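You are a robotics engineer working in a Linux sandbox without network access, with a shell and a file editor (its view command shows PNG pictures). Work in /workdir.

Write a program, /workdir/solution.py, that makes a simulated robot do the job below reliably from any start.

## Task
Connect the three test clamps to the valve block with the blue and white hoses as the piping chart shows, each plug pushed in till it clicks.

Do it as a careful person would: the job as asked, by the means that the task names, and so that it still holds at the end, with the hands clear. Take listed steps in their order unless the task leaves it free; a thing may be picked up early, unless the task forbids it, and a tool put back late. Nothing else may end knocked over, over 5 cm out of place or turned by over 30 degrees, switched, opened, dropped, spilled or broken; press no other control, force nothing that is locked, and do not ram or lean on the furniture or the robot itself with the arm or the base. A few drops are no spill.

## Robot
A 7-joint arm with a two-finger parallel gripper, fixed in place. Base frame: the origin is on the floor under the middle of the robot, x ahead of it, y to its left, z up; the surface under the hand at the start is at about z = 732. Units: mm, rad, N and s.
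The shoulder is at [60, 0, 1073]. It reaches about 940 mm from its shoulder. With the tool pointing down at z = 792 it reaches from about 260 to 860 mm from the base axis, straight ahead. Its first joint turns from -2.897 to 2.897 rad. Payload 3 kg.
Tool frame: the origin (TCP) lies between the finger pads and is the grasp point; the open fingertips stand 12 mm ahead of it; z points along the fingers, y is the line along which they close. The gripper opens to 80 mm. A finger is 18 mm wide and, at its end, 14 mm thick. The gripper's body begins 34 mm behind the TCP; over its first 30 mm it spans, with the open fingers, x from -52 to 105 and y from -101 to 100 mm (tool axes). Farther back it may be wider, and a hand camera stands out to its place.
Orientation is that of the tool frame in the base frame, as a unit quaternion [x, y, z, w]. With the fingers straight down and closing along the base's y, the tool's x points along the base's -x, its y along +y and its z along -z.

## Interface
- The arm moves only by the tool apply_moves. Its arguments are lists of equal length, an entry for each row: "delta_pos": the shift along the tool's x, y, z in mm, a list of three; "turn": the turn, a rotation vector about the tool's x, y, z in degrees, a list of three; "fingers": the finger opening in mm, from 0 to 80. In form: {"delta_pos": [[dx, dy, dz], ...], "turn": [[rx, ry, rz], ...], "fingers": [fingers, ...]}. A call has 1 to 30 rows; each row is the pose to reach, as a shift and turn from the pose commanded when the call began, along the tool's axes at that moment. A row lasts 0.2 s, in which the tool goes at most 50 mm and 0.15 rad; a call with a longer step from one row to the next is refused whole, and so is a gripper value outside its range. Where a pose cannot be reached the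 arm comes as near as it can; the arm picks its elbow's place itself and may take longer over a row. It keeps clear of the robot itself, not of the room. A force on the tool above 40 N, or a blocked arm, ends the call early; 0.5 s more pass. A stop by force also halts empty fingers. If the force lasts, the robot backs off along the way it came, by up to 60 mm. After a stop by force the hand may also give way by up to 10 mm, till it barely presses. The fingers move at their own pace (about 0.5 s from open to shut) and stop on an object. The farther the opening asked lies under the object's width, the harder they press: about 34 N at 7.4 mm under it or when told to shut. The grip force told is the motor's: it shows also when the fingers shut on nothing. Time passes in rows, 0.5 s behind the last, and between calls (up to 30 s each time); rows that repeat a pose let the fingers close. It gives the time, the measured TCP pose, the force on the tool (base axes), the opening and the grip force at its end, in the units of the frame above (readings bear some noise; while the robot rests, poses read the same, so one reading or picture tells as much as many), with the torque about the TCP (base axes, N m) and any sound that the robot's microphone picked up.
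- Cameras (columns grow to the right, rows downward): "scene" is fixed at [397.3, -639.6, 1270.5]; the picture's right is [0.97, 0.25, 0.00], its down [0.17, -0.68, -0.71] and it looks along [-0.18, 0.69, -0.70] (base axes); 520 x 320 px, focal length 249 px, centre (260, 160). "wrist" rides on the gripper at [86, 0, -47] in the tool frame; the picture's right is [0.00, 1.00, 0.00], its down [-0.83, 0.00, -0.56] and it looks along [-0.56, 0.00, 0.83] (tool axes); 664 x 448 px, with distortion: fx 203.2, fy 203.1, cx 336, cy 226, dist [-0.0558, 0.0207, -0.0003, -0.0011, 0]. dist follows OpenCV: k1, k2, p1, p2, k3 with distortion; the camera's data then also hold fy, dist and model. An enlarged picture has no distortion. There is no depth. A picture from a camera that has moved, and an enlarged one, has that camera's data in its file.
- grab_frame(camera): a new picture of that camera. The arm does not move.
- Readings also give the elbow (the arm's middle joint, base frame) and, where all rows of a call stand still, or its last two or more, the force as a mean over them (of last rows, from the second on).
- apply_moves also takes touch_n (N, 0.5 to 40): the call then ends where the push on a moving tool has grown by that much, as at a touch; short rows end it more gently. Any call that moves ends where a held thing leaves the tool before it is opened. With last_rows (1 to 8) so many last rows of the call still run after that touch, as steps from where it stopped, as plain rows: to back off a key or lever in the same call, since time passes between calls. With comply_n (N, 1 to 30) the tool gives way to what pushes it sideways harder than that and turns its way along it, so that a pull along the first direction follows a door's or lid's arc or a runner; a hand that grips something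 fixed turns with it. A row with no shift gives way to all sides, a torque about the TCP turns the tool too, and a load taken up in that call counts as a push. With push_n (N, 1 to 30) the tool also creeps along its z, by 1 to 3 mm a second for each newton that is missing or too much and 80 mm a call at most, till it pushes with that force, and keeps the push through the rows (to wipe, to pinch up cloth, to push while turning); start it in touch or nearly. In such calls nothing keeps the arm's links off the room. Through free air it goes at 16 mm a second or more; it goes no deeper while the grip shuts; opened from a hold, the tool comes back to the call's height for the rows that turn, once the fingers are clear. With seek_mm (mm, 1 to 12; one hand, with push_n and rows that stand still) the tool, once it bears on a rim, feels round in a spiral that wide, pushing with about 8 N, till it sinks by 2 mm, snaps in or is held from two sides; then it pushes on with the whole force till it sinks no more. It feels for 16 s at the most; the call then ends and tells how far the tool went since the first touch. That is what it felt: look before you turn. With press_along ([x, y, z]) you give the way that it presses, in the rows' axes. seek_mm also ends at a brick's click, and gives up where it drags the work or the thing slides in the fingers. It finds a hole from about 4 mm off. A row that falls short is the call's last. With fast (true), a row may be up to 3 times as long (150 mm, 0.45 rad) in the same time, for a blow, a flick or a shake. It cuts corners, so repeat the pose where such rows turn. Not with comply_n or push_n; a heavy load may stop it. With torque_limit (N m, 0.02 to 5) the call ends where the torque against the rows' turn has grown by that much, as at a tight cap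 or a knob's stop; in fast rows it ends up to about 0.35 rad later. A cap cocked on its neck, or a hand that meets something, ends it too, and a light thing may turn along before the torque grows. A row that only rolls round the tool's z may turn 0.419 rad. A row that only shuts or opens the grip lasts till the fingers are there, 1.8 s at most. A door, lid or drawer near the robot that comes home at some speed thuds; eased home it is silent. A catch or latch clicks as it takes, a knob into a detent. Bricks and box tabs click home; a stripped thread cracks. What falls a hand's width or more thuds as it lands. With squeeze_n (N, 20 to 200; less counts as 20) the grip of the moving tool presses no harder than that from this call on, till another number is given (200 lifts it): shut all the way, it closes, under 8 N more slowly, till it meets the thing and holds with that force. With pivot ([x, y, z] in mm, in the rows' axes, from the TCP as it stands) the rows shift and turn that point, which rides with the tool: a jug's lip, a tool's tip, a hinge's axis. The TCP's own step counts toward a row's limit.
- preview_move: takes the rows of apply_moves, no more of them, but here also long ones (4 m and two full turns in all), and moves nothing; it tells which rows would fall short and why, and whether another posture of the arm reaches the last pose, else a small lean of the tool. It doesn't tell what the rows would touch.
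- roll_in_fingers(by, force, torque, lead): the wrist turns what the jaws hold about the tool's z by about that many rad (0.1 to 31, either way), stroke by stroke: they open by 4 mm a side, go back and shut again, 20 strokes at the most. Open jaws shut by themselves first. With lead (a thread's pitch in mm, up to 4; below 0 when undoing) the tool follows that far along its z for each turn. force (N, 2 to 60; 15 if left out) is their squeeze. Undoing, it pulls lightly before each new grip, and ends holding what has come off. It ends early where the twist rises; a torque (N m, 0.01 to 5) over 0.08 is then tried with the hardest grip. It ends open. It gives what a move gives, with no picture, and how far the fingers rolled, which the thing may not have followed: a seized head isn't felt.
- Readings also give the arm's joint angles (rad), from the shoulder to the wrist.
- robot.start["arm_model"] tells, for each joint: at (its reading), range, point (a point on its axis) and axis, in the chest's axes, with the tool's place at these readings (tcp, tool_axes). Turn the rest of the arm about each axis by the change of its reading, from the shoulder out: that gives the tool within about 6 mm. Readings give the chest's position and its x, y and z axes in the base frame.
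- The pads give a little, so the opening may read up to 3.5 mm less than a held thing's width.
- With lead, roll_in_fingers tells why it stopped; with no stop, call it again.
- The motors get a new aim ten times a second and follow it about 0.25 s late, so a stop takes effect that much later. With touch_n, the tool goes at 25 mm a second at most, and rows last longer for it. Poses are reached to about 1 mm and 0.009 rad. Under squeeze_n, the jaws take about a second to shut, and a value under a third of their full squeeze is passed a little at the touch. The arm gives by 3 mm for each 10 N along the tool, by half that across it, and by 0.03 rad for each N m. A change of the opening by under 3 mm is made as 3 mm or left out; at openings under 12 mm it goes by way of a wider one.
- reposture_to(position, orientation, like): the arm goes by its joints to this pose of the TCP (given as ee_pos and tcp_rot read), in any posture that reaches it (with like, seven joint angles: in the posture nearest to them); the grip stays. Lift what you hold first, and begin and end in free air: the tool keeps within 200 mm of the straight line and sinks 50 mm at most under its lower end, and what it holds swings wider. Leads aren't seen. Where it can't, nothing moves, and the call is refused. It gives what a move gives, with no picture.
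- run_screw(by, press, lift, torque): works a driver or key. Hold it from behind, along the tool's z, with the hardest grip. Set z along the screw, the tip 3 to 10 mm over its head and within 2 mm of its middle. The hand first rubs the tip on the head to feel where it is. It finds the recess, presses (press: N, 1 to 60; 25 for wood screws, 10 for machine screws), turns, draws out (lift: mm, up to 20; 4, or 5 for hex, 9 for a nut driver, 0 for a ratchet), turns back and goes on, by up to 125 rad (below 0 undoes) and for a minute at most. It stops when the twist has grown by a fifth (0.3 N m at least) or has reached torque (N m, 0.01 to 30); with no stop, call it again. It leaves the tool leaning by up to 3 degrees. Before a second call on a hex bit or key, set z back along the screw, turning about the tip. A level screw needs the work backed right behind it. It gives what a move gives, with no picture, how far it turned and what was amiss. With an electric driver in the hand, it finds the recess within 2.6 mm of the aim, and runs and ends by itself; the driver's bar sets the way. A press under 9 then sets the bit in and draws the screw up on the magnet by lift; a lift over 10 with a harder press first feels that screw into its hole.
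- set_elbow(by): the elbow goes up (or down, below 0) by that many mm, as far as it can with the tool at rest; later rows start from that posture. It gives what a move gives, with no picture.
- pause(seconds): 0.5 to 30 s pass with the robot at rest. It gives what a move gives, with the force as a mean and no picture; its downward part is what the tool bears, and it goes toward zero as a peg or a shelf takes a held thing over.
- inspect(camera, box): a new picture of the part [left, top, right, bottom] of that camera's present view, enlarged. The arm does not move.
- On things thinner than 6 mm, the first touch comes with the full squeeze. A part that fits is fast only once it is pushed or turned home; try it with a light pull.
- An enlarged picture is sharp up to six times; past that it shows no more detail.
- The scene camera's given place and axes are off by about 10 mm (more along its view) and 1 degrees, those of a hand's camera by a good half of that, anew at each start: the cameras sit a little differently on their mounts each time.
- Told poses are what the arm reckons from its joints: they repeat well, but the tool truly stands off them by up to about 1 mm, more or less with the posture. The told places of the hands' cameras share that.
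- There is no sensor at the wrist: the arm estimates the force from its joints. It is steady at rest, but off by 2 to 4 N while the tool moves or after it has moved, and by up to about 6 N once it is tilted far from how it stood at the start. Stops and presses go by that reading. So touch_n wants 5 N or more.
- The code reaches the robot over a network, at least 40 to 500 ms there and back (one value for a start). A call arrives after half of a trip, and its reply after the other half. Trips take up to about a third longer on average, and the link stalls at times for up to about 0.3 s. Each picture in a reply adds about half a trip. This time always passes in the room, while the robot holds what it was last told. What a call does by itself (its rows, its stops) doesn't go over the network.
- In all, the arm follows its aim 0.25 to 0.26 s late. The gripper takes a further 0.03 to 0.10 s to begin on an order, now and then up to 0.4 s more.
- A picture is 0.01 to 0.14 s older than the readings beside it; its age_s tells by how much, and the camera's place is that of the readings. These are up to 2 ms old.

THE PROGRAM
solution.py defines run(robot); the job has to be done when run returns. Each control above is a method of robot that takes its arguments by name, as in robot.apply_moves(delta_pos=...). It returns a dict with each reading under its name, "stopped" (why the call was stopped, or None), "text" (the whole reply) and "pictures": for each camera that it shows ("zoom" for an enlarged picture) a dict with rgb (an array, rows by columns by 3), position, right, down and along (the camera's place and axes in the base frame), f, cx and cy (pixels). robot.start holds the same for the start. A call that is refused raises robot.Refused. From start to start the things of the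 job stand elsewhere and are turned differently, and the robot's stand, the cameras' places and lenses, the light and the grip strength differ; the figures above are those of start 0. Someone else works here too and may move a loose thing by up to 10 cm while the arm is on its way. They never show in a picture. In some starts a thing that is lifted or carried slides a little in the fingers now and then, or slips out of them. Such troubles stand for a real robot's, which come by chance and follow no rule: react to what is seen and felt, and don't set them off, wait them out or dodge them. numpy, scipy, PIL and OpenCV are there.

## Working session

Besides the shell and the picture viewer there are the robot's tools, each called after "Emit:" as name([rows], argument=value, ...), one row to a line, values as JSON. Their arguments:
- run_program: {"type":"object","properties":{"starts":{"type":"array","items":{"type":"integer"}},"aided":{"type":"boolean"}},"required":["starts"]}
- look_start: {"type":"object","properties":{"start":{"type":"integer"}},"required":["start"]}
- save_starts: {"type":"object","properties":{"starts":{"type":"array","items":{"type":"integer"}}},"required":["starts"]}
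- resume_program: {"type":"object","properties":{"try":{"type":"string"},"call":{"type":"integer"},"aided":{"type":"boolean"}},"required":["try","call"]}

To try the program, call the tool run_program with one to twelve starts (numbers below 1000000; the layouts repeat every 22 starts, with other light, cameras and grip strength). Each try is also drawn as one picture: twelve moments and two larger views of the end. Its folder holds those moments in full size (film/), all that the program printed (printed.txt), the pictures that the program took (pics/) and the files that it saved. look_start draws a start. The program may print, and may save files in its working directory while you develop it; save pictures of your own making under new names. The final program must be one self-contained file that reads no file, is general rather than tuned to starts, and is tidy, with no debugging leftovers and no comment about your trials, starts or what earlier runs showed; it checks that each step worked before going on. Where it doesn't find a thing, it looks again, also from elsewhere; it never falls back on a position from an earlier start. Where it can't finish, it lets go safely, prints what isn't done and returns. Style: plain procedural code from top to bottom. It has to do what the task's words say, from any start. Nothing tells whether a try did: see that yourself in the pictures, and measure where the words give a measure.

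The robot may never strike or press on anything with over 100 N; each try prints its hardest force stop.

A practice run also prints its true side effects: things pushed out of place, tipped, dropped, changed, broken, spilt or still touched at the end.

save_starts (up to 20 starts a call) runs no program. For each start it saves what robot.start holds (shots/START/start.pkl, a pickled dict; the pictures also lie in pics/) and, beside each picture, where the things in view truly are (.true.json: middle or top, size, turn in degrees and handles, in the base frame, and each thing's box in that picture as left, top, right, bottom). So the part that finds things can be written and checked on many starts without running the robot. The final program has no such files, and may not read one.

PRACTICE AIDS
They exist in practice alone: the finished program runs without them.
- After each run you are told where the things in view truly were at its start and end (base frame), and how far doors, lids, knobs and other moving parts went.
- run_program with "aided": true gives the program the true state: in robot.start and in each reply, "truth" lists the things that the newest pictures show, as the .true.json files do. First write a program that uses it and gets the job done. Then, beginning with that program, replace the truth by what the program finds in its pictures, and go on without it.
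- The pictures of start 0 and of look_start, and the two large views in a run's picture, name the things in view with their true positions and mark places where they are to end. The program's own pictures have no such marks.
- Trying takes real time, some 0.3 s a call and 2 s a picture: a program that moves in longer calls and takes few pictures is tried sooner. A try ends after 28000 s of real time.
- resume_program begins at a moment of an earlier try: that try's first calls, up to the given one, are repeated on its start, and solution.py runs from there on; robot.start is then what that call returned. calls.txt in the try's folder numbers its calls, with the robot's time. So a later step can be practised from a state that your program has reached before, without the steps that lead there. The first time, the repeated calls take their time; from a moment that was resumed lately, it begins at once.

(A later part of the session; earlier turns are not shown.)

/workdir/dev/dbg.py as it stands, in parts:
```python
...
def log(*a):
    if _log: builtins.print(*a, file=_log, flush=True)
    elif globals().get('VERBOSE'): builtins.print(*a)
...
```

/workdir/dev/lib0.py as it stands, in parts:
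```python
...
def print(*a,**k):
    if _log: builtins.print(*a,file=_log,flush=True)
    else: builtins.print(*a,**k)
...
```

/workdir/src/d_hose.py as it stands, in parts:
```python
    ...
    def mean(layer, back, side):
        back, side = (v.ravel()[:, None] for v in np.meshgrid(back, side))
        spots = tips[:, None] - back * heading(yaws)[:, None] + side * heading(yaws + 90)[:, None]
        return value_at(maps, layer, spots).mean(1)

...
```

```bash
cd /workdir && ls runs | tail -60 | tr '\n' ' '; echo; for r in 038 041 047 055; do ls runs/${r}_*/log.txt 2>/dev/null | wc -l; done; python3 dev/t50.py 047 055 | head -120
```

```text
041_start345 041_start347 041_start349 042_start337 042_start344 042_start500 042_start501 042_start502 042_start503 042_start504 042_start505 042_start506 042_start507 042_start508 042_start509 043_start336 044_start336 045_start336 046_start336 047_start660 047_start661 047_start663 047_start666 047_start668 047_start670 047_start671 047_start673 047_start676 047_start678 047_start680 047_start681 048_start671 049_start880 049_start882 049_start884 049_start885 049_start887 049_start889 049_start891 049_start892 049_start894 049_start895 049_start897 049_start899 050_start885 051_start885 053_start885 054_start885 055_start1101 055_start1103 055_start1105 055_start1106 055_start1108 055_start1110 055_start1111 055_start1113 055_start1116 055_start1118 055_start1120 055_start1133 
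12
12
12
12
299 first tries; on rim 112 failed 34
('1A', '1') 26 rim 3 fail 2 nearer -8.9 sd 1.5 yaw 300.0
('1B', '1') 25 rim 8 fail 2 nearer -8.4 sd 2.2 yaw 245.00000000000003
('2A', '2') 25 rim 11 fail 1 nearer -9.1 sd 1.5 yaw 245.0
('2B', '2') 24 rim 8 fail 2 nearer -9.2 sd 2.4 yaw 245.0
('3A', '1') 5 rim 2 fail 0 nearer -8.9 sd 1.1 yaw 225.0
('3A', '2') 19 rim 11 fail 0 nearer -9.9 sd 3.8 yaw 270.0
('3B', '1') 2 rim 0 fail 0 nearer -8.9 sd 1.0 yaw 235.0
('3B', '2') 21 rim 14 fail 0 nearer -10.2 sd 1.9 yaw 270.0
('X IN', '1') 30 rim 15 fail 13 nearer -10.0 sd 2.6 yaw 245.0
('X OUT', '1') 28 rim 8 fail 5 nearer -9.0 sd 2.1 yaw 245.0
('Y IN', '2') 24 rim 10 fail 0 nearer -8.7 sd 2.5 yaw 290.0
('Y OUT', '2') 25 rim 9 fail 3 nearer -8.9 sd 1.6 yaw 290.0
('Z IN', '1') 21 rim 5 fail 1 nearer -8.6 sd 1.9 yaw 195.0
('Z IN', '2') 1 rim 0 fail 0 nearer -11.0 sd 0.0 yaw 270.0
('Z OUT', '1') 20 rim 6 fail 4 nearer -8.7 sd 2.0 yaw 205.0
('Z OUT', '2') 3 rim 2 fail 1 nearer -9.9 sd 2.4 yaw 270.0
t666 11 1A 1 300 [40.5, -0.4, -5.9, -7.7, -5.0, 0.89] 4.4 None False
t673 16 1A 1 300 [40.2, -0.4, -10.5, -10.5, -0.0, 0.89] 1.2 [9.8, -1.31, 0.53] True
t681 11 1A 1 300 [38.4, 0.2, -12.1, -12.1, 0.7, 0.85] 0.5 [14.4, 9.44, -4.23] False
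1113 44 1A 1 300 [41.7, 0.0, -5.5, -7.5, -0.7, 0.86] -0.1 [7.3, 0.99, 0.17] True
t663 42 1B 1 300 [41.4, 1.6, -8.2, -8.2, -0.7, 0.85] 1.3 [6.6, 0.05, -0.34] True
t681 25 1B 1 300 [40.1, 0.4, -12.7, -8.4, -0.0, 0.86] 1.3 [9.8, -2.71, 0.47] True
t681 30 1B 1 245 [40.9, -0.5, -11.8, -9.5, -0.7, 0.82] 1.7 [9.2, -2.61, 1.45] True
1103 22 1B 1 255 [39.8, 1.1, -8.0, -10.8, -5.7, 0.82] -0.6 [4.2, -0.03, 0.9] False
1110 23 1B 1 245 [39.8, 0.6, -9.6, -9.6, -2.1, 0.87] 0.9 [9.7, -1.58, 0.18] True
1113 22 1B 1 245 [39.3, -0.5, -9.6, -7.6, 0.7, 0.82] 2.3 [9.3, -0.45, 0.92] True
1116 21 1B 1 245 [38.8, -0.1, -6.3, -8.0, -1.4, 0.79] -0.3 [8.3, 1.14, 0.48] True
1118 22 1B 1 245 [41.8, 0.6, -12.0, -8.0, -0.7, 0.77] 1.9 [14.2, 4.36, 4.73] False
t660 36 2A 2 245 [40.8, 0.6, -8.1, -8.1, -2.1, 0.83] 0.5 [8.0, -1.02, -1.0] True
t663 60 2A 2 245 [41.1, 0.1, -6.8, -6.8, -0.0, 0.83] 0.7 [8.7, -1.63, -0.54] True
t666 39 2A 2 300 [41.7, 0.5, -8.6, -8.4, -2.9, 0.89] 1.3 [10.0, -0.39, 0.34] True
t668 42 2A 2 245 [40.6, 0.1, -10.7, -8.7, 0.7, 0.82] 2.6 None False
t670 42 2A 2 245 [38.2, 0.0, -10.6, -8.6, 5.0, 0.82] 0.7 [8.5, 0.03, -0.06] True
t671 40 2A 2 245 [39.5, 0.5, -6.5, -7.8, -4.3, 0.83] -0.1 [8.7, 1.37, -0.04] True
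t678 44 2A 2 245 [38.5, 0.3, -10.4, -8.4, 2.1, 0.79] 0.3 [9.0, -0.27, 0.26] True
t680 46 2A 2 245 [38.6, 0.2, -8.2, -8.2, 1.4, 0.86] 1.0 [8.6, -1.31, 0.43] True
t681 65 2A 2 245 [39.8, -0.1, -8.8, -7.5, -2.9, 0.8] 0.8 [9.4, 0.03, 0.49] True
1105 57 2A 2 300 [42.5, -0.0, -10.8, -6.8, 5.7, 0.88] 1.2 [10.1, -3.15, 0.42] True
1111 40 2A 2 245 [40.4, -0.3, -12.9, -8.9, 0.7, 0.84] 1.3 [10.0, -2.15, 0.22] True
1113 54 2A 2 245 [41.0, 0.9, -8.5, -6.0, 1.4, 0.83] 0.6 [9.3, -0.03, 0.24] True
t660 47 2B 2 245 [42.2, 0.4, -11.4, -7.4, 0.7, 0.88] 1.1 [10.3, -1.51, -1.12] True
t663 71 2B 2 245 [39.4, 0.2, -7.7, -7.2, -1.4, 0.82] 0.3 [8.9, -0.71, 0.26] True
t681 78 2B 2 255 [42.2, 0.0, -13.7, -7.7, 0.7, 0.84] 2.0 [10.5, -3.77, 0.38] True
1103 80 2B 2 245 [40.7, 0.2, -6.5, -6.5, 1.4, 0.87] -2.6 [12.7, 8.61, 0.43] False
1105 72 2B 2 345 [40.9, 0.1, -7.7, -7.2, 0.7, 0.92] 0.4 [9.0, -0.46, 0.26] True
1106 52 2B 2 300 [41.4, 0.1, -10.5, -8.5, 2.9, 0.85] 1.3 [9.8, -1.78, 0.65] True
1111 51 2B 2 255 [40.7, 0.4, -6.4, -7.9, -4.3, 0.82] 2.1 [8.0, 0.76, -1.07] True
1120 60 2B 2 245 [41.7, -0.5, -10.5, -8.5, 1.4, 0.81] 1.5 [10.0, 0.04, 0.82] True
1133 56 2B 2 245 [39.3, 0.0, -8.7, -8.7, -2.9, 0.84] 3.7 None False
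t660 58 3A 2 270 [40.1, 1.2, -14.9, -10.9, 0.7, 0.86] 1.4 [10.6, -2.57, -1.71] True
t661 65 3A 2 270 [38.9, 0.6, -11.7, -9.5, 2.1, 0.83] 0.6 [10.3, -1.44, -0.69] True
t663 82 3A 2 270 [38.7, -0.2, -12.3, -10.3, -0.7, 0.8] 0.6 [9.5, -0.5, 1.21] True
t671 250 3A 2 270 [41.1, 0.4, -11.3, -9.1, -3.6, 0.87] 1.1 [9.1, -2.27, -0.77] True
t673 71 3A 2 270 [41.7, -0.8, -8.3, -8.1, -10.0, 0.84] 2.5 [9.3, 1.07, 0.27] True
t680 68 3A 2 270 [39.1, 0.6, -10.6, -8.6, 0.7, 0.87] 1.5 [10.3, -1.7, -0.0] True
t681 88 3A 2 270 [38.9, 0.2, -15.2, -9.2, -1.4, 0.82] 1.4 [9.2, -2.76, 0.94] True
1108 79 3A 2 270 [41.4, 0.8, -8.1, -9.1, -15.0, 0.84] 1.5 [10.1, 1.69, -1.72] True
1110 61 3A 2 270 [39.8, -0.1, -5.9, -7.7, -0.7, 0.88] 1.3 [9.4, -0.08, -0.35] True
1111 56 3A 1 225 [40.3, -0.1, -7.1, -8.9, -5.0, 0.85] 0.2 [7.4, 0.93, 0.42] True
1118 60 3A 2 270 [38.8, 0.3, 2.7, -6.6, 4.3, 0.81] -0.0 [4.7, -3.24, 0.89] True
1133 62 3A 1 225 [39.8, 0.5, -8.7, -8.4, -4.3, 0.86] 0.5 [8.6, 1.54, -0.94] True
1133 74 3A 2 295 [38.2, -0.6, -8.0, -8.5, -3.6, 0.84] 0.3 [8.2, 1.29, 0.49] True
t660 69 3B 2 270 [39.1, -0.1, -10.9, -8.9, -0.0, 0.88] 0.7 [8.5, -2.27, -1.22] True
t661 76 3B 2 270 [38.2, 0.4, -10.3, -8.3, 6.4, 0.84] 0.7 [9.6, -2.14, -0.69] True
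t663 93 3B 2 270 [40.4, -0.2, -12.6, -8.6, 3.6, 0.83] 1.4 [10.1, -3.11, 0.72] True
t668 84 3B 2 270 [40.8, -0.6, -8.3, -8.3, 5.0, 0.83] 1.9 [10.5, -2.78, 1.85] True
t670 74 3B 2 270 [39.8, 0.3, -8.6, -8.6, 6.4, 0.86] 0.3 [9.3, -1.52, 0.09] True
t673 81 3B 2 270 [40.8, 0.1, -10.2, -8.2, 0.7, 0.85] 0.7 [9.2, -2.35, 0.42] True
t676 83 3B 2 270 [40.0, -0.0, -7.7, -8.5, 0.7, 0.81] 0.7 [8.1, -2.18, -0.89] True
t681 99 3B 2 270 [39.3, -0.2, -8.9, -6.9, 0.7, 0.84] 0.9 [8.8, -2.5, 0.94] True
1110 74 3B 2 270 [39.6, 0.8, -7.0, -7.0, -0.0, 0.9] 0.9 [8.0, -0.96, -0.05] True
1111 73 3B 2 270 [38.8, -0.2, -12.0, -8.0, 2.1, 0.87] 0.8 [9.6, -2.65, 0.02] True
1116 70 3B 2 270 [41.0, -0.3, -12.3, -8.3, 4.3, 0.85] 0.7 [9.4, -3.12, 0.94] True
1118 70 3B 2 270 [39.5, 0.1, -11.1, -7.1, -0.7, 0.84] 1.1 [9.6, -2.21, 0.72] True
1120 86 3B 2 270 [40.2, -0.4, -12.7, -8.7, 3.6, 0.82] 1.4 [9.9, -4.14, 0.33] True
1133 85 3B 2 270 [39.6, 0.1, -12.8, -8.5, -2.1, 0.86] 0.8 [9.5, 0.52, -0.78] True
t661 44 X IN 1 240 [39.1, 0.6, -14.5, -12.3, 2.9, 0.74] 0.8 [13.6, 0.78, 5.54] False
t666 45 X IN 1 245 [38.5, 0.1, -6.7, -8.7, 2.1, 0.85] 0.8 [7.3, -0.78, -0.18] True
t670 48 X IN 1 240 [38.9, -0.7, -12.7, -10.2, 2.9, 0.66] 4.2 None False
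t671 46 X IN 1 245 [37.8, -0.4, -7.3, -8.1, -1.4, 0.8] 2.3 [8.3, 0.84, 0.05] True
t673 52 X IN 1 245 [38.4, 0.0, -14.6, -10.6, -7.9, 0.58] 0.1 [12.5, 5.68, 2.52] False
t676 55 X IN 1 245 [39.6, -0.3, -7.2, -8.0, 3.6, 0.77] 1.1 [9.1, -2.72, 0.01] True
t678 50 X IN 1 245 [39.5, 0.2, -10.0, -7.5, -0.7, 0.77] 5.9 None False
t681 71 X IN 1 245 [40.7, 0.0, -16.1, -10.1, 0.7, 0.81] 1.3 [14.0, -2.46, 6.64] False
1101 42 X IN 1 245 [42.1, 0.1, -13.3, -9.3, 2.1, 0.75] 1.1 [14.3, -1.33, 3.79] False
1101 61 X IN 1 235 [42.5, -1.5, -9.7, -9.7, -4.3, 0.75] 0.7 [9.8, 3.16, 2.3] False
1103 53 X IN 1 290 [38.0, -0.3, -8.2, -9.7, 7.9, 0.78] -0.3 [12.4, 4.0, -3.14] False
1103 65 X IN 1 240 [40.7, 0.1, -10.5, -10.5, 2.1, 0.85] 0.7 [13.8, 2.03, 3.76] False
1105 67 X IN 1 245 [39.6, -0.4, -11.2, -9.2, 2.9, 0.78] 0.6 [8.2, -4.83, 0.4] True
1106 47 X IN 1 245 [38.8, 0.1, -10.5, -9.5, -0.7, 0.74] 0.5 [8.7, -1.68, -0.11] True
1108 44 X IN 1 240 [39.4, -0.8, -11.3, -11.3, 2.9, 0.78] 0.3 [13.1, 3.44, 3.62] False
1108 50 X IN 1 245 [39.6, 0.3, -8.9, -7.9, 4.3, 0.78] 4.1 None False
1116 43 X IN 1 245 [38.3, 0.4, -9.0, -7.0, 0.7, 0.8] 3.6 None False
1120 54 X IN 1 245 [39.3, -0.4, -9.1, -13.1, 4.3, 0.75] 0.1 [12.9, 6.17, 1.67] False
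1133 51 X IN 1 245 [39.9, -0.4, -4.4, -8.4, 1.4, 0.8] 0.8 [6.8, -1.25, 0.13] True
t673 41 X OUT 1 290 [39.3, -0.5, -10.7, -10.7, 1.4, 0.85] 0.7 [9.1, -2.76, 0.44] True
t676 35 X OUT 1 235 [40.0, 0.3, -10.4, -8.4, 0.7, 0.79] 1.2 [2.6, -0.08, 0.56] False
t676 42 X OUT 1 245 [40.9, 0.3, -9.4, -5.4, 0.7, 0.8] 1.5 [10.0, -2.08, 0.11] True
t681 45 X OUT 1 245 [41.1, 0.3, -9.4, -8.9, -2.9, 0.8] 5.2 None False
1101 31 X OUT 1 250 [40.3, -0.2, -7.1, -7.1, -0.7, 0.74] 0.8 [9.6, -0.37, 1.46] True
1103 87 X OUT 1 235 [40.3, 0.0, -9.4, -9.4, -2.9, 0.82] 3.4 None False
1105 36 X OUT 1 250 [40.4, -0.8, -13.0, -9.0, 3.6, 0.83] 1.2 [13.5, 2.37, 4.58] False
1105 43 X OUT 1 250 [41.6, -0.2, -12.6, -8.6, 2.9, 0.76] 0.8 [14.2, 0.19, 3.63] False
1110 35 X OUT 1 245 [41.0, -0.0, -10.3, -8.1, -0.7, 0.89] 1.3 [10.1, -1.83, 0.3] True
1120 42 X OUT 1 250 [39.0, -0.8, -9.8, -9.3, -0.0, 0.75] 1.3 [9.8, 0.21, 0.79] True
t660 26 Y IN 2 295 [40.5, -0.4, -2.1, -6.1, 2.9, 0.87] 0.8 [7.2, -0.9, 0.23] True
t666 28 Y IN 2 320 [38.7, 0.1, -5.3, -8.1, -5.7, 0.9] 2.1 [8.7, 5.31, 0.46] True
t670 31 Y IN 2 290 [37.9, -0.4, -8.5, -8.0, 2.1, 0.81] 2.3 [8.8, 0.99, -0.02] True
t671 26 Y IN 2 290 [41.4, -0.1, -6.8, -6.8, -2.9, 0.84] 0.9 [9.6, 0.67, 0.21] True
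t673 36 Y IN 2 250 [40.1, -0.0, -4.8, -6.8, -6.4, 0.86] 1.2 [10.0, -1.67, 0.2] True
t676 29 Y IN 2 290 [40.9, -0.3, -13.7, -7.7, 1.4, 0.84] 1.4 [10.6, -2.36, 1.52] True
1105 30 Y IN 2 290 [40.3, -0.5, -10.5, -8.5, 2.9, 0.87] 0.9 [9.6, 0.49, 0.55] True
1108 27 Y IN 2 290 [39.7, 0.5, -10.3, -10.3, 4.3, 0.84] 0.1 [5.2, -6.9, -0.32] True
1110 29 Y IN 2 290 [38.6, 0.8, -8.3, -8.8, -5.7, 0.86] 1.1 [9.6, 1.81, -1.21] True
1118 28 Y IN 2 255 [40.5, -0.1, -5.5, -7.3, -15.8, 0.81] -1.1 [2.9, -0.61, 1.46] True
t660 16 Y OUT 2 290 [40.5, 0.0, -7.2, -7.2, -0.7, 0.84] 1.1 [8.9, -1.91, -1.09] True
t666 18 Y OUT 2 285 [40.1, 0.1, -7.8, -7.8, -7.9, 0.88] 0.5 [7.9, 0.82, -0.15] True
t670 16 Y OUT 2 255 [42.2, 0.8, -10.3, -9.3, -6.4, 0.83] 0.9 [9.4, 1.18, -0.64] True
t676 16 Y OUT 2 290 [41.5, 0.4, -8.9, -6.9, -0.0, 0.83] 1.2 [9.5, -2.37, 0.71] True
```

```bash
cd /workdir && cat > dev/t51.py <<'EOF'
import re,glob,sys,numpy as np
rows=[]
for run in sorted(sum([glob.glob(f'runs/{r}*') for r in sys.argv[1:]],[])):
    L=open(run+'/log.txt').read().split('\n'); cur=None; high=None; helds=[]
    for i,l in enumerate(L):
        if l.startswith('====='): hd=l.split(); cur=None; helds=[]
        m=re.match(r'took high (\S+) width (\S+)',l)
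        if m: high=float(m[1]); width=float(m[2]); helds=[]
        m=re.match(r'held (\S+) (\S+) (\S+) \((\S+)\) lean (\S+) clear (\S+) width (\S+)',l)
        if m: helds.append([float(x) for x in m.groups()])
        m=re.match(r'first ([-\d.]+) trail [-\d.]+ (.*)',l)
        if m: cur=dict(kind='1',yaw=float(m[1])%360,port=m[2],run=run[-4:])
        m=re.match(r'second ([-\d.]+)',l)
        if m:
            t=' '.join(hd[1:]); ports=re.findall(r'\d[AB]|[XYZ] (?:OUT|IN)',t); cur=dict(kind='2',yaw=float(m[1])%360,port=[p for p in ports[:2] if p!=ports[2]][0],run=run[-4:])
        if cur is None: continue
        if l.startswith('picture') and 'd' not in cur: cur['pic']=int(l.split()[1])
        m=re.match(r'depth (\S+)$',l)
        if m and 'd' not in cur:
            cur['helds']=list(helds); cur['high']=high
            cur['d']=float(m[1]); rows.append(cur); mm=re.match(r'depth (\S+) moved \[ *(\S+) +([^ \]]+)',L[i+2]); cur['mv']=[float(x) for x in mm.groups()] if mm else None
            rest=[]
            for x in L[i:i+60]:
                if x.startswith(('picture','=====','TROUBLE')): break
                rest.append(x)
            cur['ok']=any('heard snap' in x for x in rest)
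            cur['push']=[x for x in rest if re.match(r'depth \S+ \[',x)]
import pickle; pickle.dump(rows,open('/tmp/rows.pkl','wb'))
R=[r for r in rows if len(r['helds'])==2]
for r in R:
    o,a,m,p,lean,c,w=r['helds'][1]; ch=m-p; ch-=np.clip(ch*0.45,-2.5,2.5); r['u']=p+ch; r['m']=m; r['p']=p; r['lean']=lean; r['c']=c; r['out']=o
    r['p0']=r['helds'][0][3]; r['m0']=r['helds'][0][2]-5; r['lean0']=r['helds'][0][4]
    r['t']=r['u']-(r['mv'][1] if r['mv'] else 0)
G=[r for r in R if r['ok']]
print(len(R),len(G))
def fit(names,G):
    X=np.array([[1]+[r[n] for n in names] for r in G]); y=np.array([r['t'] for r in G]); b=np.linalg.lstsq(X,y,rcond=None)[0]; print(names,b.round(2),'sd %.2f'%np.std(y-X@b))
for S,name in((G,'all'),([r for r in G if r['mv']],'rim')):
    print(name,len(S),'t mean %.2f sd %.2f'%(np.mean([r['t'] for r in S]),np.std([r['t'] for r in S])),'t-u mean %.2f sd %.2f'%(np.mean([r['t']-r['u'] for r in S]),np.std([r['t']-r['u'] for r in S])))
    for names in (['m'],['p0'],['m0'],['p0','m'],['p0','m0','m'],['p0','m','lean'],['p0','m0','m','lean'],['p0','m0','m','lean','lean0','out','c']): fit(names,S)
print('by u')
for lo,hi in((-20,-11.5),(-11.5,-10.5),(-10.5,-9.5),(-9.5,-8.5),(-8.5,-7.5),(-7.5,-6.5),(-6.5,5)):
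    S=[r for r in R if lo<=r['u']<hi]; rim=[r for r in S if r['mv']]
    print(lo,hi,len(S),'rim',len(rim),'fail',sum(not r['ok'] for r in S),'rimfail',sum(not r['ok'] for r in rim),'moved',np.round(sorted(r['mv'][1] for r in rim if r['ok']),1))
EOF
python3 dev/t51.py 047 055
```

```text
296 263
all 263 t mean -8.43 sd 1.70 t-u mean 0.26 sd 1.30
['m'] [-4.21  0.47] sd 1.36
['p0'] [-0.73  0.93] sd 1.53
['m0'] [-5.26  0.37] sd 1.55
['p0', 'm'] [0.1  0.59 0.4 ] sd 1.28
['p0', 'm0', 'm'] [0.17 0.48 0.15 0.37] sd 1.26
['p0', 'm', 'lean'] [0.34 0.55 0.46 0.15] sd 1.20
['p0', 'm0', 'm', 'lean'] [0.38 0.47 0.12 0.44 0.14] sd 1.18
['p0', 'm0', 'm', 'lean', 'lean0', 'out', 'c'] [-9.77  0.43  0.1   0.47  0.19 -0.06  0.16  4.32] sd 1.15
rim 91 t mean -7.92 sd 2.28 t-u mean 0.76 sd 2.12
['m'] [-4.79  0.34] sd 2.06
['p0'] [0.56 1.05] sd 2.11
['m0'] [-4.84  0.36] sd 2.14
['p0', 'm'] [0.46 0.73 0.27] sd 1.99
['p0', 'm0', 'm'] [0.53 0.62 0.15 0.23] sd 1.96
['p0', 'm', 'lean'] [0.4  0.58 0.39 0.26] sd 1.72
['p0', 'm0', 'm', 'lean'] [0.45 0.5  0.11 0.36 0.26] sd 1.70
['p0', 'm0', 'm', 'lean', 'lean0', 'out', 'c'] [-17.86   0.25   0.08   0.46   0.35  -0.09   0.41   0.55] sd 1.63
by u
-20 -11.5 9 rim 7 fail 6 rimfail 5 moved [-2.8 -2.6]
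-11.5 -10.5 30 rim 20 fail 7 rimfail 6 moved [-4.5 -4.1 -3.8 -3.1 -2.8 -2.7 -2.6 -2.4 -2.2 -1.8 -1.4 -0.5  0.5  2.4]
-10.5 -9.5 46 rim 22 fail 6 rimfail 4 moved [-6.9 -4.8 -3.1 -2.6 -2.3 -2.3 -1.8 -1.7 -1.7 -1.6 -1.5 -1.3 -1.1  0.
  0.   0.2  0.5  1.2]
-9.5 -8.5 92 rim 18 fail 7 rimfail 3 moved [-3.2 -2.4 -2.2 -2.1 -1.8 -1.5 -0.4 -0.4 -0.3 -0.3  1.4  1.5  1.7  1.8
  2.2]
-8.5 -7.5 73 rim 18 fail 4 rimfail 0 moved [-2.8 -2.6 -2.5 -2.4 -2.2 -2.1 -1.5 -1.3 -1.  -0.8  0.   0.   0.8  0.8
  0.9  1.   1.1  1.3]
-7.5 -6.5 30 rim 17 fail 2 rimfail 0 moved [-1.9 -1.6 -1.  -0.7 -0.5 -0.4 -0.1 -0.   0.7  0.8  1.1  1.4  2.3  3.1
  3.5  4.8  5.3]
-6.5 5 16 rim 8 fail 1 rimfail 1 moved [-3.2 -1.7 -1.2 -0.9 -0.6  1.   5. ]
```

```bash
cd /workdir && cat > dev/t52.py <<'EOF'
exec(open('dev/t51.py').read().split("G=[r for")[0])
from scipy.stats import norm
from scipy.optimize import minimize
def nll(x,names,S,ret=False):
    X=np.array([[1]+[r[n]+(8.3 if n in('m','p','p0','m0') else -40 if n=='out' else 0) for n in names] for r in S]); mu=X@x[3:]-8.3; s=np.exp(x[0]); r_=abs(x[1]); s2=np.hypot(s,x[2])
    u=np.array([r['u'] for r in S]); t=np.array([r['t'] for r in S]); rim=np.array([r['mv'] is not None for r in S]); ok=np.array([r['ok'] for r in S])
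    pin=norm.cdf((u+r_-mu)/s)-norm.cdf((u-r_-mu)/s)
    q=0.88
    L=np.where(~rim,q*pin+1e-3,(1-q*pin))
    # observed move, given rim
    L2=np.where(rim&ok,0.95*norm.pdf(t,mu,s2)+0.05*norm.pdf(t,mu,4),1)
    if ret: return mu,pin
    return -np.log(L*L2).sum()
for names in ([],['m'],['p0'],['p0','m'],['p0','lean'],['p0','m','lean'],['p0','m0','m','lean'],['p0','m0','m','lean','lean0'],['p0','m0','m','lean','lean0','out']):
    f=minimize(nll,np.r_[0,1.5,1,np.zeros(len(names)+1)],args=(names,R),method='BFGS')
    print(names,'nll %.1f'%f.fun,'sd %.2f r %.2f'%(np.exp(f.x[0]),f.x[1]),'%.2f'%f.x[2],f.x[3:].round(2))
    if names==['p0','m0','m','lean']: best=f.x,names
mu,pin=nll(best[0],best[1],R,True)
e=np.array([r['u'] for r in R])-mu
for lo,hi in((-9,-3),(-3,-2),(-2,-1),(-1,0),(0,1),(1,2),(2,9)):
    S=[r for r,x in zip(R,e) if lo<=x<hi]; print(lo,hi,len(S),'rim',sum(r['mv'] is not None for r in S),'rimfail',sum(r['mv'] is not None and not r['ok'] for r in S),'other fail',sum(r['mv'] is None and not r['ok'] for r in S))
print('p0',np.percentile([r['p0'] for r in R],[5,25,50,75,95]),'m',np.percentile([r['m'] for r in R],[5,25,50,75,95]))
for r,x in zip(R,e):
    if not r['ok']: print(r['run'],r['pic'],r['port'],round(r['yaw']),'err %.1f'%x,r['d'],r['mv'],r['push'][:5])
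EOF
python3 dev/t52.py 047 055
```

```text
[] nll 379.2 sd 1.84 r 2.61 0.47 [0.08]
['m'] nll 377.0 sd 1.55 r 2.17 1.01 [0.16 0.15]
['p0'] nll 371.1 sd 1.63 r 2.26 0.38 [0.06 0.79]
['p0', 'm'] nll 370.2 sd 1.44 r 2.00 0.82 [0.13 0.71 0.09]
['p0', 'lean'] nll 359.6 sd 1.52 r 2.42 -0.00 [0.12 0.75 0.2 ]
['p0', 'm', 'lean'] nll 355.4 sd 1.34 r 2.07 0.59 [0.28 0.64 0.18 0.21]
['p0', 'm0', 'm', 'lean'] nll 355.0 sd 1.30 r 2.02 0.64 [0.29 0.59 0.06 0.17 0.2 ]
['p0', 'm0', 'm', 'lean', 'lean0'] nll 352.0 sd 1.26 r 2.00 0.68 [ 0.17  0.57  0.01  0.27  0.32 -0.16]
['p0', 'm0', 'm', 'lean', 'lean0', 'out'] nll 346.6 sd 1.28 r 2.06 0.29 [ 0.19  0.61 -0.02  0.26  0.32 -0.1   0.3 ]
-9 -3 5 rim 4 rimfail 3 other fail 0
-3 -2 30 rim 21 rimfail 5 other fail 1
-2 -1 84 rim 31 rimfail 5 other fail 3
-1 0 74 rim 18 rimfail 4 other fail 1
0 1 74 rim 22 rimfail 1 other fail 6
1 2 22 rim 9 rimfail 1 other fail 2
2 9 7 rim 5 rimfail 0 other fail 1
p0 [-10.15   -8.7    -8.3    -7.9    -6.875] m [-12.825 -10.5    -9.     -7.9    -5.65 ]
t661 44 X IN 240 err -3.0 0.8 [13.6, 0.78, 5.54] []
t663 76 Z OUT 190 err 1.0 3.4 None ['depth 9.4 [-1.  0. 20.] rock 0 torque -0.274691326513665', 'depth 10.4 [ 0.  0. 24.] rock 0 torque -0.21139336429571742', 'depth 14.9 [-0. -1. 11.] rock 4 torque -0.236540586807438']
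t666 11 1A 300 err 1.6 4.4 None ['depth 8.8 [-2. -0. 20.] rock 0 torque 0.02845397636141932', 'depth 9.3 [-3.  0. 25.] rock 0 torque 0.08428258788937701', 'depth 14.0 [ 3. -3. 11.] rock 4 torque -0.047232310229459055']
t668 42 2A 245 err -1.2 2.6 None ['depth 10.4 [ 0.  0. 10.] rock 0 torque -0.0033565002045738415', 'depth 10.9 [-1.  1. 14.] rock 0 torque 0.06938979864468975', 'depth 13.2 [-4.  1. 18.] rock 4 torque 0.15034781317342297', 'depth 16.0 [-3. -1. 17.] rock 4 torque 0.170845884064796']
t668 78 Z IN 195 err 0.5 5.0 None ['depth 8.7 [-2.  1. 20.] rock 0 torque 0.09126869001333343', 'depth 10.5 [-1. -0. 20.] rock 0 torque 0.15437447486750938', 'depth 14.4 [-3. -1. 13.] rock 4 torque 0.3268647905879481']
t670 48 X IN 240 err -2.3 4.2 None ['depth 9.1 [-0.  2. 14.] rock 0 torque -0.06999613826976968', 'depth 9.6 [-1.  1. 23.] rock 0 torque -0.07476084713715937', 'depth 10.2 [-1.  1. 22.] rock 4 torque 0.13472546040001715', 'depth 11.3 [-1. -1. 25.] rock 4 torque -0.011940944134861459', 'depth 12.2 [-1.  0. 22.] rock 7 torque 0.05824790383820002']
t673 52 X IN 245 err -0.3 0.1 [12.5, 5.68, 2.52] []
t676 35 X OUT 235 err -1.1 1.2 [2.6, -0.08, 0.56] ['depth 15.3 [ 3. -3.  6.] rock 0 torque -0.05482118855676368']
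t678 50 X IN 245 err -0.7 5.9 None ['depth 9.5 [-2. -2. 15.] rock 0 torque 0.1258315943918759', 'depth 9.7 [-1. -1. 21.] rock 0 torque 0.1758710998671363', 'depth 10.7 [-2. -2. 24.] rock 4 torque 0.36242221571915156', 'depth 10.6 [-1. -2. 23.] rock 4 torque 0.31014306606959374', 'depth 11.0 [-2. -1. 25.] rock 7 torque 0.21152750015114677']
t678 62 Z OUT 205 err 0.2 4.6 None ['depth 8.8 [-4. -0. 21.] rock 0 torque 0.3560950942331566', 'depth 9.5 [-1. -0. 23.] rock 0 torque 0.428451659030881', 'depth 14.4 [-1.  0. 10.] rock 4 torque 0.3153516875500357']
t681 11 1A 300 err -1.0 0.5 [14.4, 9.44, -4.23] []
t681 19 Y OUT 255 err 2.3 3.5 None ['depth 8.8 [-4. -2. 19.] rock 0 torque 0.13985307434244357', 'depth 9.8 [-4. -1. 22.] rock 0 torque 0.12466096609019213', 'depth 13.6 [ 0. -4. 13.] rock 4 torque 0.13938748969958678']
t681 45 X OUT 245 err 0.2 5.2 None ['depth 9.4 [-2. -1. 14.] rock 0 torque -0.0248013152724528', 'depth 10.3 [-3. -3. 20.] rock 0 torque 0.11171563053646702', 'depth 15.0 [ 1.  0. 10.] rock 4 torque 0.10068496487889038']
t681 71 X IN 245 err -3.2 1.3 [14.0, -2.46, 6.64] []
1101 42 X IN 245 err -2.0 1.1 [14.3, -1.33, 3.79] []
1101 61 X IN 235 err -0.2 0.7 [9.8, 3.16, 2.3] ['depth 9.4 [-3.  1. 15.] rock 0 torque 0.2162022472649313', 'depth 10.8 [-3.  1. 19.] rock 0 torque 0.0676331683782625', 'depth 15.1 [-2.  0. 12.] rock 4 torque -0.002128732524168071']
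1103 22 1B 255 err 1.8 -0.6 [4.2, -0.03, 0.9] ['depth 9.8 [-3. -3. 20.] rock 0 torque 0.09789259806098234', 'depth 10.3 [-3. -3. 21.] rock 0 torque 0.07557862254437711', 'depth 14.3 [-0. -5. 13.] rock 4 torque 0.00786926491257253']
1103 53 X IN 290 err -2.2 -0.3 [12.4, 4.0, -3.14] []
1103 65 X IN 240 err -2.0 0.7 [13.8, 2.03, 3.76] []
1103 80 2B 245 err -0.0 -2.6 [12.7, 8.61, 0.43] []
1103 87 X OUT 235 err 0.2 3.4 None ['depth 9.9 [-2.  1. 18.] rock 0 torque 0.0654538231008854', 'depth 11.1 [-1. -1. 22.] rock 0 torque 0.2192553877147273', 'depth 14.1 [-0.  0. 16.] rock 4 torque -0.02930881794550583']
1105 36 X OUT 250 err -2.6 1.2 [13.5, 2.37, 4.58] []
1105 43 X OUT 250 err -2.5 0.8 [14.2, 0.19, 3.63] []
1108 44 X IN 240 err -1.5 0.3 [13.1, 3.44, 3.62] []
1108 50 X IN 245 err -1.4 4.1 None ['depth 9.0 [-4.  2. 18.] rock 0 torque -0.13351085856726994', 'depth 9.3 [-2.  1. 25.] rock 0 torque -0.12928204718976624', 'depth 10.0 [-1.  1. 21.] rock 4 torque -0.05316265189082945', 'depth 10.7 [ 1.  1. 24.] rock 4 torque -0.2271505187202881', 'depth 10.9 [ 0. -1. 22.] rock 7 torque -0.1129718210238181']
1108 73 Z OUT 190 err -1.8 0.4 [13.4, 4.77, 1.44] []
1110 17 Y OUT 255 err 0.8 5.4 None ['depth 8.8 [-0. -1. 18.] rock 0 torque 0.2854239703418638', 'depth 11.1 [-0. -0. 18.] rock 0 torque 0.31775387304512903', 'depth 15.4 [ 1. -2. 13.] rock 4 torque 0.3870123645239179']
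1111 17 Y OUT 290 err 0.2 0.4 [13.6, 7.99, -1.74] []
1111 61 Z OUT 255 err -2.3 1.6 [14.5, 5.09, 3.05] []
1113 70 Z OUT 205 err -3.1 1.2 [14.5, 4.45, 4.11] []
1116 43 X IN 245 err -1.1 3.6 None ['depth 8.8 [-2.  2. 21.] rock 0 torque -0.13923279444421519', 'depth 9.1 [-1.  1. 24.] rock 0 torque -0.18366062269571307', 'depth 9.8 [ 0. -1. 26.] rock 4 torque 0.05379682591533325', 'depth 9.6 [-0. -0. 23.] rock 4 torque -0.06491784068419881', 'depth 9.9 [ 0. -0. 26.] rock 7 torque -0.11109768604072688']
1118 22 1B 245 err -1.5 1.9 [14.2, 4.36, 4.73] []
1133 56 2B 245 err 0.4 3.7 None ['depth 9.0 [-5. -2. 20.] rock 0 torque 0.31089568815215224', 'depth 9.3 [-2. -0. 23.] rock 0 torque 0.3235874674147733', 'depth 10.7 [-3. -1. 22.] rock 4 torque 0.46044240721447205', 'depth 11.2 [ 1.  0. 22.] rock 4 torque 0.43403908760132104', 'depth 12.2 [-1. -2. 24.] rock 7 torque 0.2764866054230265']
```

```bash
cd /workdir && cat > dev/t53.py <<'EOF'
exec(open('dev/t52.py').read().split("for names in ([],")[0])
for r in R: r['lc']=np.clip(r['lean'],-7,7); r['lc0']=np.clip(r['lean0'],-7,7); r['mc']=np.clip(r['m'],-14,-3); r['mc']+=8.3; r['outc']=r['out']-40
print(len(R))
for names in (['p0','m'],['p0','m','lean'],['p0','m','lc'],['p0','mc','lc'],['p0','m','lc','out'],['p0','m','lc','lc0','out'],['p0','m0','m','lc','out']):
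    f=minimize(nll,np.r_[0,1.5,1,np.zeros(len(names)+1)],args=(names,R),method='BFGS')
    print(names,'nll %.1f'%f.fun,'sd %.2f r %.2f'%(np.exp(f.x[0]),f.x[1]),'%.2f'%f.x[2],f.x[3:].round(2))
EOF
python3 dev/t53.py 047 055; python3 dev/t53.py 038 041 042; grep -n "change" /tmp/src_051/g_job.py | head; ls /tmp/src_* /tmp/*.py -d
```

```text
296
['p0', 'm'] nll 370.2 sd 1.44 r 2.00 0.82 [0.13 0.71 0.09]
['p0', 'm', 'lean'] nll 355.4 sd 1.34 r 2.07 0.59 [0.28 0.64 0.18 0.21]
['p0', 'm', 'lc'] nll 353.0 sd 1.41 r 2.18 -0.00 [0.29 0.68 0.19 0.27]
['p0', 'mc', 'lc'] nll 353.3 sd 1.41 r 2.18 -0.00 [0.29 0.7  0.2  0.27]
['p0', 'm', 'lc', 'out'] nll 346.3 sd 1.32 r 2.10 0.00 [0.26 0.7  0.22 0.29 0.32]
['p0', 'm', 'lc', 'lc0', 'out'] nll 345.5 sd 1.32 r 2.09 0.00 [ 0.21  0.64  0.26  0.34 -0.09  0.28]
['p0', 'm0', 'm', 'lc', 'out'] nll 346.3 sd 1.32 r 2.09 -0.00 [0.26 0.69 0.01 0.22 0.28 0.32]
301
['p0', 'm'] nll 423.9 sd 1.71 r 1.84 -0.00 [0.11 0.66 0.08]
['p0', 'm', 'lean'] nll 403.2 sd 1.51 r 1.82 0.00 [0.08 0.6  0.19 0.22]
['p0', 'm', 'lc'] nll 405.5 sd 1.53 r 1.84 -0.00 [0.05 0.61 0.19 0.24]
['p0', 'mc', 'lc'] nll 405.6 sd 1.53 r 1.84 -0.00 [0.05 0.61 0.2  0.24]
['p0', 'm', 'lc', 'out'] nll 401.8 sd 1.51 r 1.83 -0.00 [0.12 0.54 0.24 0.25 0.23]
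['p0', 'm', 'lc', 'lc0', 'out'] nll 400.3 sd 1.49 r 1.81 0.00 [ 0.05  0.54  0.26  0.3  -0.1   0.21]
['p0', 'm0', 'm', 'lc', 'out'] nll 400.1 sd 1.50 r 1.80 0.00 [0.21 0.49 0.11 0.23 0.24 0.23]
170:    change = nearer - (0 if upright else 5) - PLUG_AXES[2] @ now.tip
171:    change -= np.clip(change * (0.45 if upright else 0.6), -2.5, 2.5)    # the camera judges distance only roughly
172:    now.tip = np.array([out, aside, PLUG_AXES[2] @ now.tip + change]) @ PLUG_AXES
/tmp/final_049.py
/tmp/oldtrace.py
/tmp/q.py
/tmp/src_021
/tmp/src_026
/tmp/src_027
/tmp/src_030
/tmp/src_034
/tmp/src_038
/tmp/src_041
/tmp/src_047
/tmp/src_048
/tmp/src_049
/tmp/src_051
/tmp/tail.py
/tmp/tidy.py
```

```bash
cd /workdir && cat > dev/t54.py <<'EOF'
import re,glob,sys,numpy as np
for run in sorted(sum([glob.glob(f'runs/{r}*') for r in sys.argv[1:]],[])):
    L=open(run+'/log.txt').read().split('\n'); out=[]; n=0
    def flush():
        if n>1 or any('TROUB' in o for o in out) and n: print(run[-4:],' '.join(out))
    for i,l in enumerate(L):
        if l.startswith('====='): flush(); out=[]; n=0
        m=re.match(r'took high (\S+)',l)
        if m: out.append('p0 %.1f'%(-8.3-float(m[1])))
        m=re.match(r'held (\S+) (\S+) (\S+) \((\S+)\) lean (\S+) clear (\S+) width (\S+)',l)
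        if m: out.append('[o%s m%s p%s L%s]'%(m[1],m[3],m[4],m[5]))
        m=re.match(r'depth (\S+)$',l)
        if m: n+=1; out.append('d'+m[1])
        m=re.match(r'depth (\S+) moved \[ *(\S+) +([^ \]]+)',l)
        if m: out.append('mv(%s %s)d%s'%(m[2],m[3],m[1]))
        m=re.match(r'depth (\S+) \[.*rock (\d) torq',l)
        if m: out.append('P'+m[1])
        if l.startswith('heard snap'): out.append('OK')
        if l.startswith('TROUBLE'): out.append('TROUBLE:'+l[17:35])
    flush()
EOF
python3 dev/t54.py 047 055 | cut -c1-330
```

```text
t661 p0 -11.1 [o38.2 m-9.1 p-11.1 L0.0] [o39.1 m-14.5 p-12.3 L2.9] d0.8 mv(0.78 5.54)d13.6 [o37.7 m-7.5 p-13.5 L10.0] TROUBLE:has shifted in the
t663 p0 -8.9 [o39.3 m-4.7 p-8.9 L0.0] [o40.5 m-7.2 p-9.2 L-4.3] d3.4 P9.4 P10.4 P14.9 [o38.8 m-12.4 p-8.1 L-0.7] d6.3 P9.8 P10.5 OK
t666 p0 -8.0 [o38.6 m-2.2 p-8.0 L-4.0] [o40.5 m-5.9 p-7.7 L-5.0] d4.4 P8.8 P9.3 P14.0 [o39.6 m-17.9 p-6.7 L-18.6] [o39.8 m-19.7 p-6.7 L-17.9] d4.1 P9.8 P11.2 OK
t668 p0 -8.8 [o37.7 m-3.5 p-8.8 L-1.9] [o40.6 m-10.7 p-8.7 L0.7] d2.6 P10.4 P10.9 P13.2 P16.0 [o34.9 m-13.8 p-9.8 L-0.7] d3.5 P9.9 P10.5 OK
t668 p0 -7.6 [o38.4 m-3.1 p-7.6 L0.3] [o40.0 m-6.3 p-7.8 L-1.4] d5.0 P8.7 P10.5 P14.4 [o37.0 m-13.0 p-7.0 L3.6] d2.0 mv(0.81 1.2)d10.2 P10.7 P11.9 OK
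t670 p0 -9.9 [o38.1 m-5.7 p-9.9 L1.7] [o38.9 m-12.7 p-10.2 L2.9] d4.2 P9.1 P9.6 P10.2 P11.3 P12.2 [o35.7 m-11.6 p-11.6 L5.0] d-0.2 mv(-0.36 0.12)d7.9 P9.1 OK
t673 p0 -11.2 [o37.4 m-4.7 p-11.2 L0.0] [o38.4 m-14.6 p-10.6 L-7.9] d0.1 mv(5.68 2.52)d12.5 [o32.8 m-15.8 p-12.8 L-32.2] [o38.3 m-7.3 p-12.8 L6.4] d-0.0 mv(-4.86 -0.87)d4.5 P7.9 P8.0 P9.5 P10.9 P12.9 [o35.6 m-16.2 p-9.7 L-43.7] [o35.4 m-9.7 p-9.7 L2.1] d4.2 P8.5 P8.7 P10.4 OK
t676 p0 -8.6 [o37.9 m-3.1 p-8.6 L-0.4] [o40.0 m-10.4 p-8.4 L0.7] d1.2 mv(-0.08 0.56)d2.6 P15.3 [o35.4 m0.5 p-9.5 L16.5] [o35.9 m0.5 p-9.5 L15.8] TROUBLE:has shifted in the
t678 p0 -8.0 [o37.4 m-1.8 p-8.0 L-3.3] [o39.5 m-10.0 p-7.5 L-0.7] d5.9 P9.5 P9.7 P10.7 P10.6 P11.0 [o37.9 m-10.9 p-8.9 L0.7] d4.1 P9.4 P9.8 OK
t678 p0 -8.1 [o40.0 m-3.1 p-8.1 L-1.9] [o40.9 m-8.1 p-8.1 L-2.1] d4.6 P8.8 P9.5 P14.4 [o38.8 m-11.1 p-8.1 L-6.4] d3.8 P9.9 P10.9 OK
t681 p0 -12.4 [o36.2 m-6.7 p-12.4 L-4.0] [o38.4 m-12.1 p-12.1 L0.7] d0.5 mv(9.44 -4.23)d14.4 [o36.1 m-12.1 p-12.1 L0.7] d3.7 P9.2 P10.2 OK
t681 p0 -11.3 [o41.6 m-9.6 p-11.3 L-11.9] [o43.6 m-10.6 p-12.6 L-16.5] d3.5 P8.8 P9.8 P13.6 [o39.6 m-13.5 p-11.5 L-15.0] d4.1 P9.7 P10.9 OK
t681 p0 -9.4 [o38.4 m-3.2 p-9.4 L-3.3] [o41.1 m-9.4 p-8.9 L-2.9] d5.2 P9.4 P10.3 P15.0 [o40.2 m-15.7 p-9.2 L2.9] d2.0 mv(-3.8 0.44)d10.3 P10.8 P12.0 OK
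t681 p0 -10.1 [o38.5 m-5.1 p-10.1 L-1.9] [o40.7 m-16.1 p-10.1 L0.7] d1.3 mv(-2.46 6.64)d14.0 [o38.3 m-3.6 p-13.6 L5.0] d0.0 mv(-2.76 1.54)d3.7 P7.1 P7.2 P7.9 P9.3 P10.9 [o37.0 m-10.6 p-6.1 L0.7] d3.1 P9.2 P9.6 OK
1101 p0 -10.1 [o40.2 m-3.1 p-10.1 L0.0] [o42.1 m-13.3 p-9.3 L2.1] d1.1 mv(-1.33 3.79)d14.3 [o38.5 m-1.8 p-11.5 L12.9] TROUBLE:has shifted in the
1101 [o42.7 m-10.8 p-8.3 L-2.9] [o42.5 m-9.7 p-9.7 L-4.3] d0.7 mv(3.16 2.3)d9.8 P9.4 P10.8 P15.1 [o36.0 m-13.7 p-9.7 L-3.6] d3.0 P7.8 P8.7 P10.8 P12.4 P13.9 [o33.1 m-13.9 p-11.9 L1.4] d4.0 P9.8 P10.7 OK
1103 p0 -11.4 [o38.9 m-4.9 p-11.4 L-4.7] [o39.8 m-8.0 p-10.8 L-5.7] d-0.6 mv(-0.03 0.9)d4.2 P9.8 P10.3 P14.3 [o35.0 m-11.0 p-9.3 L-4.3] d5.8 P8.6 P8.9 OK
1103 p0 -8.5 [o37.1 m-6.5 p-8.5 L6.7] [o38.0 m-8.2 p-9.7 L7.9] d-0.3 mv(4. -3.14)d12.4 [o37.2 m-6.8 p-8.8 L10.7] d0.3 mv(-3.43 1.16)d4.3 P8.6 P8.8 P10.5 P12.0 P15.4 [o34.7 m-9.7 p-7.7 L7.2] TROUBLE:was held up or los
1103 [o40.5 m-12.3 p-8.3 L-2.1] [o40.7 m-10.5 p-10.5 L2.1] d0.7 mv(2.03 3.76)d13.8 [o37.6 m-1.5 p-10.5 L7.2] d0.4 mv(-0.37 -1.18)d2.4 [o37.3 m-6.0 p-4.0 L6.4] d-0.1 mv(4.4 0.88)d9.9 P9.9 P10.7 P12.5 OK
1103 p0 -6.9 [o38.7 m-0.9 p-6.9 L0.0] [o40.7 m-6.5 p-6.5 L1.4] d-2.6 mv(8.61 0.43)d12.7 [o40.2 m-4.5 p-6.5 L2.1] d0.4 mv(-1.55 0.46)d7.6 P7.7 P7.9 P12.9 OK
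1103 p0 -9.7 [o38.2 m-3.9 p-9.7 L0.0] [o40.3 m-9.4 p-9.4 L-2.9] d3.4 P9.9 P11.1 P14.1 [o38.0 m-11.4 p-9.4 L-1.4] d0.7 mv(-1.84 0.41)d9.0 P10.0 P10.4 OK
1105 p0 -9.0 [o38.8 m-4.0 p-9.0 L0.3] [o40.4 m-13.0 p-9.0 L3.6] d1.2 mv(2.37 4.58)d13.5 [o30.6 m-4.4 p-11.2 L-44.4] [o39.1 m-7.2 p-11.2 L9.3] TROUBLE:has shifted in the
1105 p0 -8.5 [o40.2 m-3.7 p-8.5 L-1.9] [o41.6 m-12.6 p-8.6 L2.9] d0.8 mv(0.19 3.63)d14.2 [o39.5 m-0.8 p-10.8 L9.3] TROUBLE:has shifted in the
1108 p0 -11.2 [o38.4 m-6.4 p-11.2 L1.7] [o39.4 m-11.3 p-11.3 L2.9] d0.3 mv(3.44 3.62)d13.1 [o37.2 m-9.3 p-11.3 L15.0] TROUBLE:has shifted in the
1108 p0 -8.0 [o38.3 m-2.7 p-8.0 L1.7] [o39.6 m-8.9 p-7.9 L4.3] d4.1 P9.0 P9.3 P10.0 P10.7 P10.9 [o38.0 m-10.4 p-8.4 L5.0] d0.0 mv(-2.24 -0.9)d8.0 P9.4 P9.6 P12.1 OK
1108 p0 -9.7 [o39.7 m-7.7 p-9.7 L0.0] [o39.9 m-10.9 p-10.9 L2.1] d0.4 mv(4.77 1.44)d13.4 [o37.5 m-4.9 p-10.9 L8.6] d-1.2 mv(-3.29 0.05)d6.9 P8.4 P8.8 OK
1110 p0 -9.3 [o39.9 m-5.0 p-9.3 L-5.5] [o41.9 m-9.6 p-9.6 L-7.2] d5.4 P8.8 P11.1 P15.4 [o37.1 m-9.8 p-9.6 L-12.9] d-0.7 mv(1.93 0.08)d3.9 P7.4 P7.4 P10.5 OK
1111 p0 -10.4 [o37.4 m-5.4 p-10.4 L-4.0] [o39.5 m-10.4 p-10.4 L-4.3] d0.4 mv(7.99 -1.74)d13.6 [o38.1 m-8.4 p-10.4 L3.6] d0.6 mv(-2.48 0.65)d7.4 P9.1 P10.1 OK
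1111 p0 -7.9 [o41.3 m-4.1 p-7.9 L-4.0] [o44.1 m-12.9 p-8.4 L-0.0] d1.6 mv(5.09 3.05)d14.5 [o42.2 m-6.8 p-10.8 L2.9] d0.6 mv(5.37 -0.56)d13.1 [o41.2 m-2.9 p-8.6 L5.0] d0.3 mv(-6.01 0.58)d5.0 P8.4 P8.4 OK
1113 p0 -7.7 [o39.3 m-3.5 p-7.7 L-4.0] [o41.2 m-10.0 p-8.0 L-0.0] d5.8 P9.7 P11.1 OK TROUBLE:is caught in a hos
1113 p0 -10.3 [o39.5 m-6.8 p-10.3 L0.0] [o41.2 m-14.9 p-10.9 L2.9] d1.2 mv(4.45 4.11)d14.5 [o38.3 m-3.1 p-13.1 L7.9] d0.7 mv(1.69 -3.07)d9.7 P10.3 P11.4 OK
1116 p0 -6.8 [o37.4 m-2.3 p-6.8 L-0.4] [o38.3 m-9.0 p-7.0 L0.7] d3.6 P8.8 P9.1 P9.8 P9.6 P9.9 [o38.5 m-10.1 p-8.1 L-0.0] d0.5 mv(0.33 0.33)d8.8 P9.3 P9.3 P9.9 P9.7 P10.2 [o38.1 m-9.2 p-9.2 L-0.0] d5.5 P8.8 OK
1118 p0 -8.2 [o38.6 m-2.7 p-8.2 L-3.3] [o41.8 m-12.0 p-8.0 L-0.7] d1.9 mv(4.36 4.73)d14.2 [o40.3 m-5.7 p-10.2 L2.1] d1.0 mv(3.72 -1.31)d9.2 P10.3 P10.9 OK
1120 p0 -8.3 [o38.0 m-10.6 p-8.3 L0.0] [o38.5 m-5.8 p-13.1 L-44.4] [o39.3 m-9.1 p-13.1 L4.3] d0.1 mv(6.17 1.67)d12.9 [o38.9 m-8.9 p-10.9 L5.0] d0.6 mv(-3.23 0.41)d9.2 P10.1 OK
1133 p0 -9.0 [o37.5 m-3.3 p-9.0 L-2.6] [o39.3 m-8.7 p-8.7 L-2.9] d3.7 P9.0 P9.3 P10.7 P11.2 P12.2 [o36.2 m-8.7 p-8.7 L-2.1] d2.9 P9.4 OK
```

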